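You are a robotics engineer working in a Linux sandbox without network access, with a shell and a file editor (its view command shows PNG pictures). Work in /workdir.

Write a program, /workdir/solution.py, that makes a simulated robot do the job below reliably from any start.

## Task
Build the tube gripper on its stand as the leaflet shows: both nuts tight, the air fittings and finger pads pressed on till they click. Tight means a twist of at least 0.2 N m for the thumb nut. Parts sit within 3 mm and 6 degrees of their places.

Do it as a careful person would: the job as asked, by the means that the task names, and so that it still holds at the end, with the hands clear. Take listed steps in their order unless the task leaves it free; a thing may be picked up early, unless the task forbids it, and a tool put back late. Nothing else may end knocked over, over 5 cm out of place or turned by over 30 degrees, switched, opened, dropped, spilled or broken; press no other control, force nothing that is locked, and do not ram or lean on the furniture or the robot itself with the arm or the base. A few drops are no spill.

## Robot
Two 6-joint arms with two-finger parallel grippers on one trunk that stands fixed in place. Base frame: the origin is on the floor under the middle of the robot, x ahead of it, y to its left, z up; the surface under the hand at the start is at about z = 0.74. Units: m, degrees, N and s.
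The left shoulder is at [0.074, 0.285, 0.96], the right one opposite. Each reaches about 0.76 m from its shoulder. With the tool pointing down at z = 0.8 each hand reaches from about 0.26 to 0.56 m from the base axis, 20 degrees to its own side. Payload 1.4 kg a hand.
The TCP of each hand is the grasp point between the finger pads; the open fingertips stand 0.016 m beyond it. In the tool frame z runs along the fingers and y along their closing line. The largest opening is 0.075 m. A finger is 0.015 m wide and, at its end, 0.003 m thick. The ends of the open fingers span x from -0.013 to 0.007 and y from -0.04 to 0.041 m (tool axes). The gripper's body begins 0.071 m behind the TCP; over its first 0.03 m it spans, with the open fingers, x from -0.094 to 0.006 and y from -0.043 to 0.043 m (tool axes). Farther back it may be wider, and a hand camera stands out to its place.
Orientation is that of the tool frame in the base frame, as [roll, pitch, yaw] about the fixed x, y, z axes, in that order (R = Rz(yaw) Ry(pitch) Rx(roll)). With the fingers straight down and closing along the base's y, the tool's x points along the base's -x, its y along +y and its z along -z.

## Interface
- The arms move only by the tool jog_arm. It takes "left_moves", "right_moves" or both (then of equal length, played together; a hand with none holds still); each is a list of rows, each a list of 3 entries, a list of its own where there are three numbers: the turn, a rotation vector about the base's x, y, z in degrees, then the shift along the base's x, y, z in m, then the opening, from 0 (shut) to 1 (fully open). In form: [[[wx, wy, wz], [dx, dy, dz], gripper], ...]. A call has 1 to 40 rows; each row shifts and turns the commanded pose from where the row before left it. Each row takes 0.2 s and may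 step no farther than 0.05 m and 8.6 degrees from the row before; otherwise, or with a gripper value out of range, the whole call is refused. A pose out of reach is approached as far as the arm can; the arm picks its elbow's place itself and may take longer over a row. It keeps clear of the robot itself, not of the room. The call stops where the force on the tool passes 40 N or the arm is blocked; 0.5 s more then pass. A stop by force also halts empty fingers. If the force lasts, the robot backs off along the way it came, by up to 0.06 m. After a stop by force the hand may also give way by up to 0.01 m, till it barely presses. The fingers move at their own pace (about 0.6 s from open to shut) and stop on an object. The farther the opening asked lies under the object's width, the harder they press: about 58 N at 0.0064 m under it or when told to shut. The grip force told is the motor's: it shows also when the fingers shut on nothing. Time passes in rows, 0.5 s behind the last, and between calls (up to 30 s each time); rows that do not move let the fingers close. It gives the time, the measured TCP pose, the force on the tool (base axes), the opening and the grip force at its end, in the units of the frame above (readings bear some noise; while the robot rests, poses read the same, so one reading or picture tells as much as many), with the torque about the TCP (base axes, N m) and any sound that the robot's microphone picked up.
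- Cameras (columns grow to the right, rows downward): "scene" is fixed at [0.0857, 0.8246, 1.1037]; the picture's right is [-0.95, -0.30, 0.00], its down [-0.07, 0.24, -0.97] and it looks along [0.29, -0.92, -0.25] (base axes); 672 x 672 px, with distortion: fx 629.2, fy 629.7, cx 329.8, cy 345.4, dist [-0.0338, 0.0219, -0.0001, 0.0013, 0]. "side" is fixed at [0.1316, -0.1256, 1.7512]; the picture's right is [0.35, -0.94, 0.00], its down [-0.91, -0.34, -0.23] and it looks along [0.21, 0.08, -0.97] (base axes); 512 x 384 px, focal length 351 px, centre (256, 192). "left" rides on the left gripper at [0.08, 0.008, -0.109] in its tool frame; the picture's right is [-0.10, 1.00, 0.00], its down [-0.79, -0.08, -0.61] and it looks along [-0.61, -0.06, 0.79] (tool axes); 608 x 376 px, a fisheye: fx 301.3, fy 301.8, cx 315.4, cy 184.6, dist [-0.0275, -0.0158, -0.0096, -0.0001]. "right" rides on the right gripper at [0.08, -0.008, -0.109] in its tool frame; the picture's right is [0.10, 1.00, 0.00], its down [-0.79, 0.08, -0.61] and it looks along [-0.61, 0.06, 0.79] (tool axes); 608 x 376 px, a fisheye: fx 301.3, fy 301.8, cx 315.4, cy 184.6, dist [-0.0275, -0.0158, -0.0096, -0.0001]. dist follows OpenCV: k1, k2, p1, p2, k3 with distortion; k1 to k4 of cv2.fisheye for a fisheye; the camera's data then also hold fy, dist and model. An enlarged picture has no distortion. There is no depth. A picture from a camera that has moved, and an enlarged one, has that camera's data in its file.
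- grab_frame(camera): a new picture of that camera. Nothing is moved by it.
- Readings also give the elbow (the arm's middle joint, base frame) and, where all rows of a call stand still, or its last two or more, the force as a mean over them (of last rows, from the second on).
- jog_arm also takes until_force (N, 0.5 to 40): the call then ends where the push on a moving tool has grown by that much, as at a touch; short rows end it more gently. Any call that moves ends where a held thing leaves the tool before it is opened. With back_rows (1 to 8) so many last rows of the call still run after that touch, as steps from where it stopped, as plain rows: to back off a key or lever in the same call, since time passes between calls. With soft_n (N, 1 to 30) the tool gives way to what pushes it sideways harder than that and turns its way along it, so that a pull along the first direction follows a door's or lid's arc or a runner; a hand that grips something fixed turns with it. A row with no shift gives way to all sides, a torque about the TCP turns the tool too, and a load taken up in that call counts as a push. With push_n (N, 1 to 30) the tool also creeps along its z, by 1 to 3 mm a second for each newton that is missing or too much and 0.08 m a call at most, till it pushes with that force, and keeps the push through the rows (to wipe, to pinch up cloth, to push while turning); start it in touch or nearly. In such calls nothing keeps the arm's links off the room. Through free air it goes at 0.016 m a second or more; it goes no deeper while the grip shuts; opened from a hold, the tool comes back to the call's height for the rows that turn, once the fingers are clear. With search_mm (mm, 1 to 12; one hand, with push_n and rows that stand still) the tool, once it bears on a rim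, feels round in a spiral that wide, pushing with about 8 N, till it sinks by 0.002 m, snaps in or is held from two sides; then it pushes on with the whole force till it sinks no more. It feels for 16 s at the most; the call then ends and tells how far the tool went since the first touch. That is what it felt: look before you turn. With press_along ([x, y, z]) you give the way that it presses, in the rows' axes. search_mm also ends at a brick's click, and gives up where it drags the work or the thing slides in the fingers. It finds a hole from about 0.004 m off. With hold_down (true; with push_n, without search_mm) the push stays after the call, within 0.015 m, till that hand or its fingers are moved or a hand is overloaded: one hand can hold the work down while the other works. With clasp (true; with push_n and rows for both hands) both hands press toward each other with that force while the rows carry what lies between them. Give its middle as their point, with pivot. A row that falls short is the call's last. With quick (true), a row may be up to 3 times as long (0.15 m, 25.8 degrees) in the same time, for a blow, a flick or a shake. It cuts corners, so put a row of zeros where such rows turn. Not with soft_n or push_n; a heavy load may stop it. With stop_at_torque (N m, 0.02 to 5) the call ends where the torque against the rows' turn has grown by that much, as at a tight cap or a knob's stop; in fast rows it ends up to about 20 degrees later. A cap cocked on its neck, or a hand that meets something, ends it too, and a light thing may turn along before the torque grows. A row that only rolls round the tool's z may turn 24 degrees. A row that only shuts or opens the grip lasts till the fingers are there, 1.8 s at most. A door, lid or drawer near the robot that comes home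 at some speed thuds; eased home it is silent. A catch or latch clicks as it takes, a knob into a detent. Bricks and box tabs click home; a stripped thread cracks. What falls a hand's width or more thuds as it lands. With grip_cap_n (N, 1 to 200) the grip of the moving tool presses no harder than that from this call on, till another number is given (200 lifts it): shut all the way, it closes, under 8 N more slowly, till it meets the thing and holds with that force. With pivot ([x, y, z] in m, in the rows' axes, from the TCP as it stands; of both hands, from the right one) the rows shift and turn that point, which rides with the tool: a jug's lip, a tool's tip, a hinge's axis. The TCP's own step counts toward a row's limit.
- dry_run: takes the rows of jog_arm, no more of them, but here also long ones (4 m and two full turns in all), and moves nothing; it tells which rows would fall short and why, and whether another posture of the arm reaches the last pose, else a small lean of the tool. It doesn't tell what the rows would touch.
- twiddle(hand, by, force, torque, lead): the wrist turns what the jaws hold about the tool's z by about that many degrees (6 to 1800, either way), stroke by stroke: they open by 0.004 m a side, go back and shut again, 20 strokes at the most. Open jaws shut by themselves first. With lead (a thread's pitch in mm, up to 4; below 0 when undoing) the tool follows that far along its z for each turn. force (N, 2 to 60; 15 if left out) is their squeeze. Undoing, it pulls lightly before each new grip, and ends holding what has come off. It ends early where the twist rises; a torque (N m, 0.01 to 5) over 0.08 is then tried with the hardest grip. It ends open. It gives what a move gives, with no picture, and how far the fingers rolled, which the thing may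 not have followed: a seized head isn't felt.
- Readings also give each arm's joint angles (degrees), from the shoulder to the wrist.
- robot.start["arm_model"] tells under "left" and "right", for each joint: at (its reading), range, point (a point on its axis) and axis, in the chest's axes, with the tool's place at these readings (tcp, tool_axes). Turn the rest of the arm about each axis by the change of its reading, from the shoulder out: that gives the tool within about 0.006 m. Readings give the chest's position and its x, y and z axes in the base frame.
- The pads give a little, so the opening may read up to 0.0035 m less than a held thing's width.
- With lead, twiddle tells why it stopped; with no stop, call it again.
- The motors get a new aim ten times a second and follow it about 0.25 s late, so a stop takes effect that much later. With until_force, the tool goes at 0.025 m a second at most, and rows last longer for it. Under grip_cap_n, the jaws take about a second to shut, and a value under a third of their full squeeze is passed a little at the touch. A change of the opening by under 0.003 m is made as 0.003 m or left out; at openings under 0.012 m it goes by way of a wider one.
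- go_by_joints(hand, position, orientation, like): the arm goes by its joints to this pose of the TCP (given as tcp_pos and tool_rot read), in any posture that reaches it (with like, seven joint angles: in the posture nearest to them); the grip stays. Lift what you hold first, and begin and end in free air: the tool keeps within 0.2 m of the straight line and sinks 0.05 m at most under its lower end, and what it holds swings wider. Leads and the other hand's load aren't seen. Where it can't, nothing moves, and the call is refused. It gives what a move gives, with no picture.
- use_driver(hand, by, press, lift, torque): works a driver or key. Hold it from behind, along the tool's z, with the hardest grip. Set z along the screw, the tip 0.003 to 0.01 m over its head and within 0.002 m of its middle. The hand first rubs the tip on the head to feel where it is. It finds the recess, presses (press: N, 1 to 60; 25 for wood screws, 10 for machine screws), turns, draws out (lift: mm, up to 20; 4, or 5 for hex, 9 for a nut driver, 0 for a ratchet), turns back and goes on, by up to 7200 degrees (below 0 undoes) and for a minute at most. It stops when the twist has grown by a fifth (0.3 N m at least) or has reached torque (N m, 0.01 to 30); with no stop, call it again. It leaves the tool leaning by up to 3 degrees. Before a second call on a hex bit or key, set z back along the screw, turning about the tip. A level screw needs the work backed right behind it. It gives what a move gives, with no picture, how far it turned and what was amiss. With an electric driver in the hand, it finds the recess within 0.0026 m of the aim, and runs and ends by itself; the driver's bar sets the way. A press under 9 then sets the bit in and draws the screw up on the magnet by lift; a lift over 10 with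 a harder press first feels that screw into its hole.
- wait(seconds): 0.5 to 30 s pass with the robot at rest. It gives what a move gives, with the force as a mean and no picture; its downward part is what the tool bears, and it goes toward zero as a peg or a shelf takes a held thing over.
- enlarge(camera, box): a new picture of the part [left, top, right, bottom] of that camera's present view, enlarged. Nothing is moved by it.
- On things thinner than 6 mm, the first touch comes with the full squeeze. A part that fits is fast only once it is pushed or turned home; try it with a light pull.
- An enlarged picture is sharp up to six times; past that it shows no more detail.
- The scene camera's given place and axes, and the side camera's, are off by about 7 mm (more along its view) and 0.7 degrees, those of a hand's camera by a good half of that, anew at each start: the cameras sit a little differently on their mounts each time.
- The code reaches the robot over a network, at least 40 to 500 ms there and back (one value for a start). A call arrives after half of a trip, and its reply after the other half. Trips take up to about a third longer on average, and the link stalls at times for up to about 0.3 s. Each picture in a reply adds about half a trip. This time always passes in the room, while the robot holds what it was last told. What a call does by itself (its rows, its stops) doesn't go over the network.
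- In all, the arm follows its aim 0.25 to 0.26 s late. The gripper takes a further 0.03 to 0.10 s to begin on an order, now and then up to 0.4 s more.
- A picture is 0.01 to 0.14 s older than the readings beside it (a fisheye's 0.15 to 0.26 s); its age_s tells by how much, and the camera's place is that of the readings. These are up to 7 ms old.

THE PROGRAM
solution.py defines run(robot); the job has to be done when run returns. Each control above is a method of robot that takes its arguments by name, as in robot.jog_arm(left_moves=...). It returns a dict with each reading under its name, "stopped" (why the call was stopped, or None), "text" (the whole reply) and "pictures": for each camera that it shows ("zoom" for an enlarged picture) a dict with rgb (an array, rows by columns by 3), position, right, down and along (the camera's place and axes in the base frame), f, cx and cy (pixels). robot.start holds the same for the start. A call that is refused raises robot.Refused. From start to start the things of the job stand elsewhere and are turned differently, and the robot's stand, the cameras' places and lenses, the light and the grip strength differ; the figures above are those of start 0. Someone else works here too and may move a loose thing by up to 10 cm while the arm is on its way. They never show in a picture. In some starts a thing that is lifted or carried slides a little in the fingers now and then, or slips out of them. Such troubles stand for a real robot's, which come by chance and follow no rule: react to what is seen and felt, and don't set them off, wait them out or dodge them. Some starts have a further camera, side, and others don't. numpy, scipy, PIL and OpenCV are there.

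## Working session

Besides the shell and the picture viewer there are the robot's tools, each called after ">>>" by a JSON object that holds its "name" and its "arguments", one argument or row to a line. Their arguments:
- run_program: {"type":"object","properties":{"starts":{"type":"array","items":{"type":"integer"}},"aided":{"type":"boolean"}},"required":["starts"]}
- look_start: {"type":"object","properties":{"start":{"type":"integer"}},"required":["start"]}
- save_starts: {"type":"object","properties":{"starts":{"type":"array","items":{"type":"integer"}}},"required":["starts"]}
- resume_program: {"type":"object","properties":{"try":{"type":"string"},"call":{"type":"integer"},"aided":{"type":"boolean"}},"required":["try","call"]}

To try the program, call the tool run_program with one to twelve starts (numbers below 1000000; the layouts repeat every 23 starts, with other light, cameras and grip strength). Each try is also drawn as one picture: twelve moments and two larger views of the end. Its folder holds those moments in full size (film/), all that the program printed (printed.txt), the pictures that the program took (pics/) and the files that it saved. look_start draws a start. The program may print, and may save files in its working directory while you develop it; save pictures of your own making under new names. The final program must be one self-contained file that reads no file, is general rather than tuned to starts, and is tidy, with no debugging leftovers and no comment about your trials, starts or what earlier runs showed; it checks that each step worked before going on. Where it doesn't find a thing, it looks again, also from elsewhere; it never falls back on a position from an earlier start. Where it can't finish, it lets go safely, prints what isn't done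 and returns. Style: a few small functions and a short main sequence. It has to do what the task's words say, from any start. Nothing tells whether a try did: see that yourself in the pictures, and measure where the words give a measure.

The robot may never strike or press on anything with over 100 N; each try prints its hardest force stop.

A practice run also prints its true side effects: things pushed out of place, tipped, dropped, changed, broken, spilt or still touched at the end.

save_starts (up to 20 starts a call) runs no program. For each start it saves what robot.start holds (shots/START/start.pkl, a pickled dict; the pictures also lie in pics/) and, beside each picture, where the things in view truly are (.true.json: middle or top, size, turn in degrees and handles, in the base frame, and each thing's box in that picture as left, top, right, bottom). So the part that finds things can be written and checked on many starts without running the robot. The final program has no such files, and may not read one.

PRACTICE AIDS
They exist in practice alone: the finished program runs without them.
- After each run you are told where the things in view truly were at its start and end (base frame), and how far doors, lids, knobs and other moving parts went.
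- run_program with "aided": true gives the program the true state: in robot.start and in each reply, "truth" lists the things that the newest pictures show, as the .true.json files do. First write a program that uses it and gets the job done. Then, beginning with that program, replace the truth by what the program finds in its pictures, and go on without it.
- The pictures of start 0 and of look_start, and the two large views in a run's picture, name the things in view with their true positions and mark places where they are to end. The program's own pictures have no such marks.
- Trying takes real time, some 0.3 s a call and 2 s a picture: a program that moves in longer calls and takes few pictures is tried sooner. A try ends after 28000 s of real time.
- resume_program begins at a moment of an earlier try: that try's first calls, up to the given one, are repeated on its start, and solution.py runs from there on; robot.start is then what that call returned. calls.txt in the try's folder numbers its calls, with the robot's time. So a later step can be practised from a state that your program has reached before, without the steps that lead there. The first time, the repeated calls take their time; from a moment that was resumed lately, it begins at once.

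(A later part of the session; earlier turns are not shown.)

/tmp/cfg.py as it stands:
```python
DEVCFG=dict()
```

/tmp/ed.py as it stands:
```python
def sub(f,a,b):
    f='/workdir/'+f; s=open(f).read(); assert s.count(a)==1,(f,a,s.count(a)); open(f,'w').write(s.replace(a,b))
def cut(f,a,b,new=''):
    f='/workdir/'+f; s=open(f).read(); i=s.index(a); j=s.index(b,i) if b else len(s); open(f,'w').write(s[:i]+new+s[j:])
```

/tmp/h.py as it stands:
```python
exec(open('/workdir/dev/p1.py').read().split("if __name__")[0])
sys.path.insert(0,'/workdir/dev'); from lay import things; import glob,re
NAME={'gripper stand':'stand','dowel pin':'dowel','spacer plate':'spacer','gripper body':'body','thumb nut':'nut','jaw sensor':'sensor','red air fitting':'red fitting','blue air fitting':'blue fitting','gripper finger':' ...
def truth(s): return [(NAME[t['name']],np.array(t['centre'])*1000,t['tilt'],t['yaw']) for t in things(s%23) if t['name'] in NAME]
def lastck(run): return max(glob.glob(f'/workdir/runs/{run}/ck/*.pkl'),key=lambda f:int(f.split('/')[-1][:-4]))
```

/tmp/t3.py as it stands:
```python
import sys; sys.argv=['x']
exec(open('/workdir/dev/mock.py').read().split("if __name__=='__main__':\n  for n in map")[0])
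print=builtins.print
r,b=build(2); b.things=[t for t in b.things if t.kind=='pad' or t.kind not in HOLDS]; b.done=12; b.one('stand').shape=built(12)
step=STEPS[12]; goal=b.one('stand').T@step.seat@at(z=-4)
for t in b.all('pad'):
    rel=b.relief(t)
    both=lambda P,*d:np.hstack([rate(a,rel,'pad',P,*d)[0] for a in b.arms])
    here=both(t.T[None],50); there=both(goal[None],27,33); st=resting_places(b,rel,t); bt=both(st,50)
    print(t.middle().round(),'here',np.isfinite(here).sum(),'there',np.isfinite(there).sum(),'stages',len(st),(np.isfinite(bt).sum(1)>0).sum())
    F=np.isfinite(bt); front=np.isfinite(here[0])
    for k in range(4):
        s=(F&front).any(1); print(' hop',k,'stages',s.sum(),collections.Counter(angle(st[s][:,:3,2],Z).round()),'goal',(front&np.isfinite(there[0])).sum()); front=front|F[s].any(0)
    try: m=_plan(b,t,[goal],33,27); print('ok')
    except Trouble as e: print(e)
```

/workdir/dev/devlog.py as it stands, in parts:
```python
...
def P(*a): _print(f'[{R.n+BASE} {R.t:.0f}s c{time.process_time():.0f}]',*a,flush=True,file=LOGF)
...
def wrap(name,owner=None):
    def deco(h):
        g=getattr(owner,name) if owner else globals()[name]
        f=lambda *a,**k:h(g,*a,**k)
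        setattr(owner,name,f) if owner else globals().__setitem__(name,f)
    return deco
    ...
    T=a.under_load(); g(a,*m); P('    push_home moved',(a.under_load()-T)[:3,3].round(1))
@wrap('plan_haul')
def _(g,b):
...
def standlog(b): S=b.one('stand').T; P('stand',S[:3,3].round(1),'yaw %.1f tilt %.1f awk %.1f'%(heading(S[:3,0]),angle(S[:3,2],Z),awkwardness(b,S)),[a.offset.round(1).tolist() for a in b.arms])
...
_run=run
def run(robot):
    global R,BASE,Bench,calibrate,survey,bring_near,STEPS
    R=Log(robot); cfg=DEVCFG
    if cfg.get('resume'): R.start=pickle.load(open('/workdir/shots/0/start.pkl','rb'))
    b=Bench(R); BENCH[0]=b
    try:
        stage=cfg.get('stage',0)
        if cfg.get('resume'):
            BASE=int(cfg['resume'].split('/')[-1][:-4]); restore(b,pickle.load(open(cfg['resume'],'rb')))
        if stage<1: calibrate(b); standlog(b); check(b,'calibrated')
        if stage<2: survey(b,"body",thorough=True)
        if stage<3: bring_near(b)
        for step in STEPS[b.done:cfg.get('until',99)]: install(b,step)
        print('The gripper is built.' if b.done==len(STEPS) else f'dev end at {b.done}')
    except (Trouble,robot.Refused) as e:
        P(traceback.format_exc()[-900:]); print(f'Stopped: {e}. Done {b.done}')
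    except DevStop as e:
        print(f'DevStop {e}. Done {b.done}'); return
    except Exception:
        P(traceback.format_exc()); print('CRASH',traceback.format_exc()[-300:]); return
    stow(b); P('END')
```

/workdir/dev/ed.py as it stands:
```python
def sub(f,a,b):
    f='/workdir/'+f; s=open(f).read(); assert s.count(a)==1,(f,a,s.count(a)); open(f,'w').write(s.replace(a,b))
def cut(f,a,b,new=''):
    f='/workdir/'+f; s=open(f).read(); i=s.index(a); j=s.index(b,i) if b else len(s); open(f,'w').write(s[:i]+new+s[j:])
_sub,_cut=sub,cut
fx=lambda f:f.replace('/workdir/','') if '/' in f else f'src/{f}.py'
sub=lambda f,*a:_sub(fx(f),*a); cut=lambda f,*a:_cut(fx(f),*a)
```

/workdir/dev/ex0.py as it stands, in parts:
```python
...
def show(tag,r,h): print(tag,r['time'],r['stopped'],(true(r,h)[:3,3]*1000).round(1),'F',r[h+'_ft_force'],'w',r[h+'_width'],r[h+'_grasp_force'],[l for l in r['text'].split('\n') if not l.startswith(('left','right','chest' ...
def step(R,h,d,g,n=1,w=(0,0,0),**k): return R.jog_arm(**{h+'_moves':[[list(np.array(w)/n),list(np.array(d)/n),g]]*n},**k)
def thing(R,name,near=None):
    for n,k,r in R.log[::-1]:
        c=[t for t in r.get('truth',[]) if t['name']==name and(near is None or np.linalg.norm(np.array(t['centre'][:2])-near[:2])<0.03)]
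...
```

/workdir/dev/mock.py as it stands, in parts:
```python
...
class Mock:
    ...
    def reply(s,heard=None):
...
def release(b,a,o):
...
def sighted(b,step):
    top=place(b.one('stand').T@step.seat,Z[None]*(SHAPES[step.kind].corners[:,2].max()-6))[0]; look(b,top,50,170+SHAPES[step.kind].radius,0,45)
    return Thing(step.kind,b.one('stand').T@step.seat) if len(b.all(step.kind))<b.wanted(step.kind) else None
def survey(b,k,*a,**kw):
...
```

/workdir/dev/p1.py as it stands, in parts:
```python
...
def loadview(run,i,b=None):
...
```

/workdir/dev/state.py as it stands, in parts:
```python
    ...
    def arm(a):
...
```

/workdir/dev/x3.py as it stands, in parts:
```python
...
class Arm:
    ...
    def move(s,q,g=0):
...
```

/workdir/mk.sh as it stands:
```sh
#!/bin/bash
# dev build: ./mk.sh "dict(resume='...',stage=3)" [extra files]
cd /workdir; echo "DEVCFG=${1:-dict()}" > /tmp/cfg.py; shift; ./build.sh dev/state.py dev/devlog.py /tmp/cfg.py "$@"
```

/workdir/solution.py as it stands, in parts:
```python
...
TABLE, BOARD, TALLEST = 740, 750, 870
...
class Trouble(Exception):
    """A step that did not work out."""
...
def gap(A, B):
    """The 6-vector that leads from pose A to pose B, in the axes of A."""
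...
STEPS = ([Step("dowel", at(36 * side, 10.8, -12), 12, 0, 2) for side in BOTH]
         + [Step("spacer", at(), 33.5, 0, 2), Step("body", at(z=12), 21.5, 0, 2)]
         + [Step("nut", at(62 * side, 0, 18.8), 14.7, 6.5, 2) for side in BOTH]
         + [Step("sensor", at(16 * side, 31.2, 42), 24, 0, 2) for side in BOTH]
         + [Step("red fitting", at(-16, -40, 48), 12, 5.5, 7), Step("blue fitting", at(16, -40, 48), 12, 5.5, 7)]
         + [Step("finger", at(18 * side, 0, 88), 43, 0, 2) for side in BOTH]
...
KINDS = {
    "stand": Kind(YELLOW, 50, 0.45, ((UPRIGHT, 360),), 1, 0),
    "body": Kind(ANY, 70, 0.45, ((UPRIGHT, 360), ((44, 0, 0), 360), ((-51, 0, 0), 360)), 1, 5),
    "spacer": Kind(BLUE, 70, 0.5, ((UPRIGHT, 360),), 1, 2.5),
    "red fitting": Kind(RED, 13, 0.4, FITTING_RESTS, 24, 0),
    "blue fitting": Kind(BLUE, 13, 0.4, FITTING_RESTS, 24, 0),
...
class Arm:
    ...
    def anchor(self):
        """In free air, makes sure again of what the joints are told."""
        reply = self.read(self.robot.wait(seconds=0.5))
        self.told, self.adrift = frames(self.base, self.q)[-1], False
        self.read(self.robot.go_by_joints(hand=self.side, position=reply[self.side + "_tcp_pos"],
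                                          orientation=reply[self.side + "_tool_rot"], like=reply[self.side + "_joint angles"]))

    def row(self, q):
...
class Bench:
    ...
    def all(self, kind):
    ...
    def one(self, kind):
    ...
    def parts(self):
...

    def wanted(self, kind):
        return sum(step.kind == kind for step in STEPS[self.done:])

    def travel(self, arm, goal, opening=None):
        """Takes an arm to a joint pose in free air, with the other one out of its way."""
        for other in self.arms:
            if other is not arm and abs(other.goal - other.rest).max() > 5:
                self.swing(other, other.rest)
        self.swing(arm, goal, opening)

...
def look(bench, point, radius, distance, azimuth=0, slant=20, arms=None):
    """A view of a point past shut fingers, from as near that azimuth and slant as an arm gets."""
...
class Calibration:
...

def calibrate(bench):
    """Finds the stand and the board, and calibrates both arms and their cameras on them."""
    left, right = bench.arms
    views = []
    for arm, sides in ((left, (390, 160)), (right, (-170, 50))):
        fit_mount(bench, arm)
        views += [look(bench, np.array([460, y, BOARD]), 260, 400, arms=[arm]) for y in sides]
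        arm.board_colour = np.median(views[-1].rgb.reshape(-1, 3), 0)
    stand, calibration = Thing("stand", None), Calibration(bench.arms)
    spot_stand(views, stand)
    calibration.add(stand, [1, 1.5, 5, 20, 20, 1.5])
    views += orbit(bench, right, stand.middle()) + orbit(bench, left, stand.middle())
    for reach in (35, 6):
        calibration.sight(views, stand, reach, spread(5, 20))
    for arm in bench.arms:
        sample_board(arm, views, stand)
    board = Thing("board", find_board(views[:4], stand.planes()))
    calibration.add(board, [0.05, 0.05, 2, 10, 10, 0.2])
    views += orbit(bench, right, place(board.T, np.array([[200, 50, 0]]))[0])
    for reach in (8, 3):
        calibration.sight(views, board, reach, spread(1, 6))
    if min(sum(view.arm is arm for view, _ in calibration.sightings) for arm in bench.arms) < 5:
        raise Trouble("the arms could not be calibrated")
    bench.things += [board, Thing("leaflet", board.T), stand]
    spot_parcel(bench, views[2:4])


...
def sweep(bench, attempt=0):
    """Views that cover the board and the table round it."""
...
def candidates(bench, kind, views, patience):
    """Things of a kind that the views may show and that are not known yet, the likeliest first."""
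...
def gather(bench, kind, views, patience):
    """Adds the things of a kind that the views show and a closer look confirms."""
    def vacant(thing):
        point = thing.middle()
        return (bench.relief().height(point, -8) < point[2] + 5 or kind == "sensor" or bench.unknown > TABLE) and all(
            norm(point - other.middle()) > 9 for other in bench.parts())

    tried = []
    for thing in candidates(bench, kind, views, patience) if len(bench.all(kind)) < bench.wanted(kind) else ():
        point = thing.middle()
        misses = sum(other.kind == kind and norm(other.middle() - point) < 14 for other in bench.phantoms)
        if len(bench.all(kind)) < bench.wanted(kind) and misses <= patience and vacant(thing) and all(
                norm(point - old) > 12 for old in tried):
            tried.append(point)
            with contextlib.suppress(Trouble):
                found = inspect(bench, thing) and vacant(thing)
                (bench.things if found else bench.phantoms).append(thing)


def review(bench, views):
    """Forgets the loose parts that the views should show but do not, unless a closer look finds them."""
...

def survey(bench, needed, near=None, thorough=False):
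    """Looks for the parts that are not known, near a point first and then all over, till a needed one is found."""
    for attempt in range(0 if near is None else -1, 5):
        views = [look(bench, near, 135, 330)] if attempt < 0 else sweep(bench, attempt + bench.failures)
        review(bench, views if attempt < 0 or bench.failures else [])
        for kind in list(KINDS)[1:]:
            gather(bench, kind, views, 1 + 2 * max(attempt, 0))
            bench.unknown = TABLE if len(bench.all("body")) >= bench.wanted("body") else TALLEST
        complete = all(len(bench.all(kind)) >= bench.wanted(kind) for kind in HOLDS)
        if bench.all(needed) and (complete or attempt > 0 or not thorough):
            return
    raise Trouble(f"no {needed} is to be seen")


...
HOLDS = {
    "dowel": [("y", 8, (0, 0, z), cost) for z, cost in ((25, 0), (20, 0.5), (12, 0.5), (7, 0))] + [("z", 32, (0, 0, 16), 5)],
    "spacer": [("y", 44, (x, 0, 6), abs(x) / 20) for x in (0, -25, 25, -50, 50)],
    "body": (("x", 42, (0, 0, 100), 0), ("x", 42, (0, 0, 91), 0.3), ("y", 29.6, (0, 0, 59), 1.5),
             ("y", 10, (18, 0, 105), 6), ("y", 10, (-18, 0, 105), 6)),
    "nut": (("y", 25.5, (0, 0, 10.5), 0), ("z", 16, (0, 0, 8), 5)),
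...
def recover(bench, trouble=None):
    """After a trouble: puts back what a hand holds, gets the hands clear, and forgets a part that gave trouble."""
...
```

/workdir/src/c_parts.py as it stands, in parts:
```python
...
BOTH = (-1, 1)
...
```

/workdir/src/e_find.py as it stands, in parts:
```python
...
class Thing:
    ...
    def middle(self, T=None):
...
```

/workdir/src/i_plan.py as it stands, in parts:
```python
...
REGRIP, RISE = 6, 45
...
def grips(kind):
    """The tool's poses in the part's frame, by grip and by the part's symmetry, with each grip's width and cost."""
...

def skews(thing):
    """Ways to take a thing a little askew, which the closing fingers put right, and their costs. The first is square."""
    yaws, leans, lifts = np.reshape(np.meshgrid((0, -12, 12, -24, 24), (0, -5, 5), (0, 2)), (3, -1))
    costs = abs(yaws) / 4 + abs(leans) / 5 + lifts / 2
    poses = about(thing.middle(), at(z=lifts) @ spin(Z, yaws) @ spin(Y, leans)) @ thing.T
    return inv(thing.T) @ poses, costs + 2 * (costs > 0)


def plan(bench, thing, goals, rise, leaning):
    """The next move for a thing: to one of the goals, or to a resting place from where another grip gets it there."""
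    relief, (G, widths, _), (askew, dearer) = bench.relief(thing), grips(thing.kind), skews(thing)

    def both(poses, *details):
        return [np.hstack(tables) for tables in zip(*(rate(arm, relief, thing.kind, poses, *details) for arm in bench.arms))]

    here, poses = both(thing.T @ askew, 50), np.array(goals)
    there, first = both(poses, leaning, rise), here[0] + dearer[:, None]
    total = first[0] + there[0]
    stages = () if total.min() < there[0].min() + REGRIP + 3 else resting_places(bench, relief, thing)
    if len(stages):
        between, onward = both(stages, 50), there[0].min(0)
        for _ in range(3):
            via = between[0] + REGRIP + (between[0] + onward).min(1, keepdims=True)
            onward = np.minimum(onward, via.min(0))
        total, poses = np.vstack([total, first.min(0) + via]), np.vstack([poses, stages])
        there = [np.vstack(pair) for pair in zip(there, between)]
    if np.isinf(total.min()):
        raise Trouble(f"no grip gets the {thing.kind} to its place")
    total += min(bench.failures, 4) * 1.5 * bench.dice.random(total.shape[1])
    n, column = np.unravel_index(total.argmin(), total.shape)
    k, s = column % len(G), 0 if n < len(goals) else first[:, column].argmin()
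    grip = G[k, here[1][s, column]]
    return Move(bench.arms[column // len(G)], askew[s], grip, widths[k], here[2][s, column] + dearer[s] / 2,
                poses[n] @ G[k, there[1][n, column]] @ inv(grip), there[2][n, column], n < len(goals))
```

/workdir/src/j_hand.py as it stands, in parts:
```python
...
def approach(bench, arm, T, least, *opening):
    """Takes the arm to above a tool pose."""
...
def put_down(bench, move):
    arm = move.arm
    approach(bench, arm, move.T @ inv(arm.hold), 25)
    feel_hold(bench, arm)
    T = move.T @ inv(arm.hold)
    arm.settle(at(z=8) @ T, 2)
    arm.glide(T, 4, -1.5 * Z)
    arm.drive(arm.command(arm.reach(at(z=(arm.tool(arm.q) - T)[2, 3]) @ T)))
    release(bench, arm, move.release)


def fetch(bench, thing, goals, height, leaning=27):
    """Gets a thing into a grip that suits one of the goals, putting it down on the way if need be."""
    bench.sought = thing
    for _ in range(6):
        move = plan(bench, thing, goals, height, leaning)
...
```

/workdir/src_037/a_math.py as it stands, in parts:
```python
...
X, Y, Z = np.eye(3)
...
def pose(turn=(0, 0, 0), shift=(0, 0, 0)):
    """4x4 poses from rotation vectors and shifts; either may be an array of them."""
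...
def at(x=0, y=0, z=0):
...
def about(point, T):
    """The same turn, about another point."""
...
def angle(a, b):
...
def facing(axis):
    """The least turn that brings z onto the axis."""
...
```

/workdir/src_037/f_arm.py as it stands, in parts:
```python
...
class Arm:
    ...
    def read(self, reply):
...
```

```bash
cd /workdir; cat >> /tmp/t3.py <<'E'
G,w,c=grips('pad'); K=len(G); tilt=angle(st[:,:3,2],Z).round()
print(sorted({tuple(s[:2,3].round(-1)) for s in st[tilt==0]}))
lean=np.tile(angle(G[:,0,:3,2],-Z).round(),2); W=np.tile(w,2)
for name,sel in (('up',tilt==0),('inv',tilt==180),('face',(tilt==90)&(abs(st[:,2,0])>.9)),('side',(tilt==90)&(abs(st[:,2,1])>.9))):
    f=F[sel].any(0); print(name,sel.sum(),sorted({(a,b_) for a,b_ in zip(W[f],lean[f])}))
f=np.isfinite(there[0]); print('goal',sorted({(a,b_) for a,b_ in zip(W[f],lean[f])}))
E
python /tmp/t3.py | sed 's/np.[a-z]*64//g; s/\.0//g; s/[()]//g' | cut -c1-400 | tail -6
```

```text
[330, 10, 390, 140, 400, -50, 400, 140, 400, 370]
up 24 [16, 0, 16, 15, 16, 30, 16, 45, 20, 0, 20, 15, 20, 30, 20, 45]
inv 24 [16, 135, 16, 150, 16, 165, 16, 180, 20, 135, 20, 150, 20, 165, 20, 180]
face 48 [20, 45, 20, 60, 20, 75, 20, 90, 20, 105, 20, 120, 20, 135]
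side 48 [16, 45, 16, 60, 16, 75, 16, 90, 16, 105, 16, 120, 16, 135, 20, 90]
goal [16, 0, 16, 15, 16, 30, 16, 45, 16, 60, 16, 75, 20, 0, 20, 15, 20, 30, 20, 45]
```

```bash
cd /workdir; python - <<'E'
exec(open('/workdir/dev/ed.py').read())
sub('i_plan','''        between, onward = both(stages, 50), there[0].min(0)
        for _ in range(3):
            via = between[0] + REGRIP + (between[0] + onward).min(1, keepdims=True)
            onward = np.minimum(onward, via.min(0))
        total, poses = np.vstack([total, first.min(0) + via]), np.vstack([poses, stages])
''','''        drops = np.vstack([stages, *tipped(thing, stages)])
        between, onward = both(drops, 50), there[0].min(0)
        for _ in range(3):
            later = np.resize((between[0][:len(stages)] + onward).min(1), len(drops))
            via = between[0] + REGRIP + (later + 2 * (np.arange(len(drops)) >= len(stages)))[:, None]
            onward = np.minimum(onward, via.min(0))
        total, poses = np.vstack([total, first.min(0) + via]), np.vstack([poses, drops])
''')
sub('i_plan','''def skews(''','''def tipped(thing, poses):
    """A pad's resting poses, tipped a little in four ways. Let go so, it drops onto its face."""
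    tilts = (15 * X, -15 * X, 15 * Y, -15 * Y) if thing.kind == "pad" else ()
    return [at(z=2.3) @ poses @ about(thing.shape.middle, pose(tilt)) for tilt in tilts]


def skews(''')
sub('j_hand','''    arm = move.arm
    approach(bench, arm, move.T @ inv(arm.hold), 25)''','''    arm, thing = move.arm, move.arm.load
    approach(bench, arm, move.T @ inv(arm.hold), 25)''')
sub('j_hand','''    release(bench, arm, move.release)


def fetch''','''    release(bench, arm, move.release)
    up = max(np.r_[thing.T, -thing.T][:, :3].reshape(2, 4, 3)[:, :3].transpose(0, 2, 1).reshape(6, 3), key=Z.dot)
    if thing.kind == "pad" and angle(up, Z) > 8:
        thing.T = at(z=-2.3) @ about(thing.middle(), inv(facing(up))) @ thing.T


def fetch''')
sub('j_hand','''    up = max(np.r_[thing.T, -thing.T][:, :3].reshape(2, 4, 3)[:, :3].transpose(0, 2, 1).reshape(6, 3), key=Z.dot)
''','''    up = max((side * axis for side in BOTH for axis in thing.T[:3, :3].T), key=Z.dot)
''')
E
./mk.sh; (python dev/mock.py 2 18 1 > /tmp/mk1.txt 2>&1 & python dev/mock.py 7 11 15 > /tmp/mk2.txt 2>&1; wait); cat /tmp/mk1.txt /tmp/mk2.txt | sed 's/|dow.*|fin\(.*\)|fin/..\1|fin/' | cut -c1-330
```

```text
2 706s cpu78 awk0.0 awk0.0 .. l0/0 |fin l0/0 |pad r15/15> r45/30> l45/45 |pad l15/15> r45/30> l0/0
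18 755s cpu73 awk25.4 A:red l31/30 HAULl(130,190) awk1.2 .. r30/30 |fin l15/15 |pad r15/15> l45/45> l15/15 |pad l45/45> l15/15
1 733s cpu64 awk8.0 HAULl(150,40) HAULl(200,80) awk0.0 .. l15/15 |fin l0/0 |pad l45/45> l15/15 |pad l45/45>~ l30/60
7 760s cpu54 awk0.0 awk0.0 .. l15/15 |fin l0/0 |pad r0/0> r45/45 |pad l45/30> l15/15
11 727s cpu69 awk2.5 A:red l22/15 awk2.5 .. l15/15 |fin l30/30 |pad r45/45> l30/30 |pad r45/45> l30/60
15 812s cpu89 awk26.1 A:bod l45/6>~ l6/6 A:fin l0/0 A:pad l0/0 A:nut l0/0 A:blu l1/0 HAULl(160,200) awk1.1 .. l15/15 |fin l15/15 |pad l0/0> l45/45 |pad l30/45> l15/15
```

```bash
cd /workdir; python - <<'E'
exec(open('/workdir/dev/ed.py').read())
sub('m_main','''def run(robot):''','''def persist(bench, action, *details):
    """Does something that may need up to three tries."""
    for _ in range(2):
        try:
            return action(bench, *details)
        except Trouble as trouble:
            recover(bench, trouble)
    return action(bench, *details)


def run(robot):''')
sub('m_main','''        calibrate(bench)
        survey(bench, "body", thorough=True)
''','''        persist(bench, calibrate)
        persist(bench, take_stock)
''')
sub('h_look','''def survey(bench, needed, near=None, thorough=False):
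    """Looks for the parts that are not known, near a point first and then all over, till a needed one is found."""
    for attempt in range(0 if near is None else -1, 5):
        views = [look(bench, near, 135, 330)] if attempt < 0 else sweep(bench, attempt + bench.failures)
        review(bench, views if attempt < 0 or bench.failures else [])
        for kind in list(KINDS)[1:]:
            gather(bench, kind, views, 1 + 2 * max(attempt, 0))
            bench.unknown = TABLE if len(bench.all("body")) >= bench.wanted("body") else TALLEST
        complete = all(len(bench.all(kind)) >= bench.wanted(kind) for kind in HOLDS)
        if bench.all(needed) and (complete or attempt > 0 or not thorough):
            return
    raise Trouble(f"no {needed} is to be seen")
''','''def learn(bench, views, patience):
    """Adds all the parts that are not known yet and that the views show."""
    for kind in list(KINDS)[1:]:
        gather(bench, kind, views, patience)
        bench.unknown = TALLEST if bench.lacks("body") else TABLE


def survey(bench, needed, near=None):
    """Looks for the parts that are not known, near a point first and then all over, till a needed one is found."""
    for attempt in range(0 if near is None else -1, 5):
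        views = [look(bench, near, 135, 330)] if attempt < 0 else sweep(bench, attempt + bench.failures)
        review(bench, views if attempt < 0 or bench.failures else [])
        learn(bench, views, 1 + 2 * max(attempt, 0))
        if bench.all(needed):
            return
    raise Trouble(f"no {needed} is to be seen")


def take_stock(bench):
    """Looks for all the parts, and once more if some are missing."""
    survey(bench, "body")
    if any(map(bench.lacks, HOLDS)):
        learn(bench, sweep(bench, 1), 3)
''')
sub('g_space','''    def travel(''','''    def lacks(self, kind):
        return len(self.all(kind)) < sum(step.kind == kind for step in STEPS[self.done:])

    def travel(''')
sub('g_space','''    def wanted(self, kind):
        return sum(step.kind == kind for step in STEPS[self.done:])

''','')
sub('h_look','''if len(bench.all(kind)) < bench.wanted(kind) else ():''','''if bench.lacks(kind) else ():''')
sub('h_look','''        if len(bench.all(kind)) < bench.wanted(kind) and misses <= patience and vacant(thing) and all(
                norm(point - old) > 12 for old in tried):''','''        if bench.lacks(kind) and misses <= patience and vacant(thing) and all(norm(point - old) > 12 for old in tried):''')
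sub('h_look','''        views += [look(bench, np.array([460, y, BOARD]), 260, 400, arms=[arm]) for y in sides]''','''        views += [look(bench, np.array([460, y, BOARD]), 260, 400, 35 * bench.failures, arms=[arm]) for y in sides]''')
sub('f_arm','''        self.read(self.robot.go_by_joints(hand=self.side, position=reply[self.side + "_tcp_pos"],
                                          orientation=reply[self.side + "_tool_rot"], like=reply[self.side + "_joint angles"]))
''','''        position, turn, angles = (reply[self.side + name] for name in ("_tcp_pos", "_tool_rot", "_joint angles"))
        with contextlib.suppress(self.robot.Refused):
            self.read(self.robot.go_by_joints(hand=self.side, position=position, orientation=turn, like=angles))
''')
sub('dev/devlog.py','''calibrate(b); standlog(b)''','''persist(b,calibrate); standlog(b)''')
sub('dev/devlog.py','''survey(b,"body",thorough=True)''','''persist(b,take_stock)''')
sub('dev/devlog.py','''@wrap('plan_haul')''','''@wrap('review')
def _(g,b,v):
    n=b.parts(); g(b,v)
    if v: P('review dropped',[t.kind for t in n if t not in b.things])
@wrap('spot_parcel')
def _(g,b,v):
    g(b,v); P('parcel',[gap(b.one('board').T,t.T).round() for t in b.all('parcel')])
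@wrap('set_aside')
def _(g,b,t,o):
    P('aside',t.kind,len(o)); g(b,t,o)
@wrap('plan_haul')''')
sub('dev/mock.py','if len(b.all(step.kind))<b.wanted(step.kind) else','if b.lacks(step.kind) else')
E
grep -n "wanted\|thorough" src/*.py; ./mk.sh "dict(fails=9,tmax=3600,vmax=480)"; python -m pyflakes solution.py 2>/dev/null | head; cat > /tmp/t7.py <<'E'
exec(open('/workdir/dev/h.py').read())
# exercise the new perception code on recorded views
run='037_start19'; txt=open(f'runs/{run}/log.txt').read()
first=min(int(x) for x in re.findall(r'inspect [a-z ]+ \w+ v (\d+)',txt)); last=int(re.findall(r'obs \w+ v (\d+)',txt)[0])
_,b=loadview(run,last); V=[loadview(run,i,b)[0] for i in range(first-8,first)]
calls=[]; inspect=lambda b,t,*a:(calls.append(t.kind),True)[1]
t0=time.time(); review(b,V); print('review',calls,len(b.parts()),time.time()-t0)
b.things=[t for t in b.things if t.kind!='dowel']; print([(t.middle().round(),angle(t.T[:3,2],Z).round()) for t in candidates(b,'dowel',V,1)],[t[1].round() for t in truth(19) if t[0]=='dowel'])
E
python /tmp/t7.py
```

```text
review [] 13 1.383507490158081
[(array([645., -97., 764.]), np.float64(0.0)), (array([648., -85., 765.]), np.float64(8.0)), (array([ 608., -290.,  733.]), np.float64(99.0)), (array([306.,  16., 762.]), np.float64(2.0)), (array([ 702., -265.,  737.]), np.float64(97.0))] [array([668., -86., 756.]), array([322.,  15., 756.])]
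```

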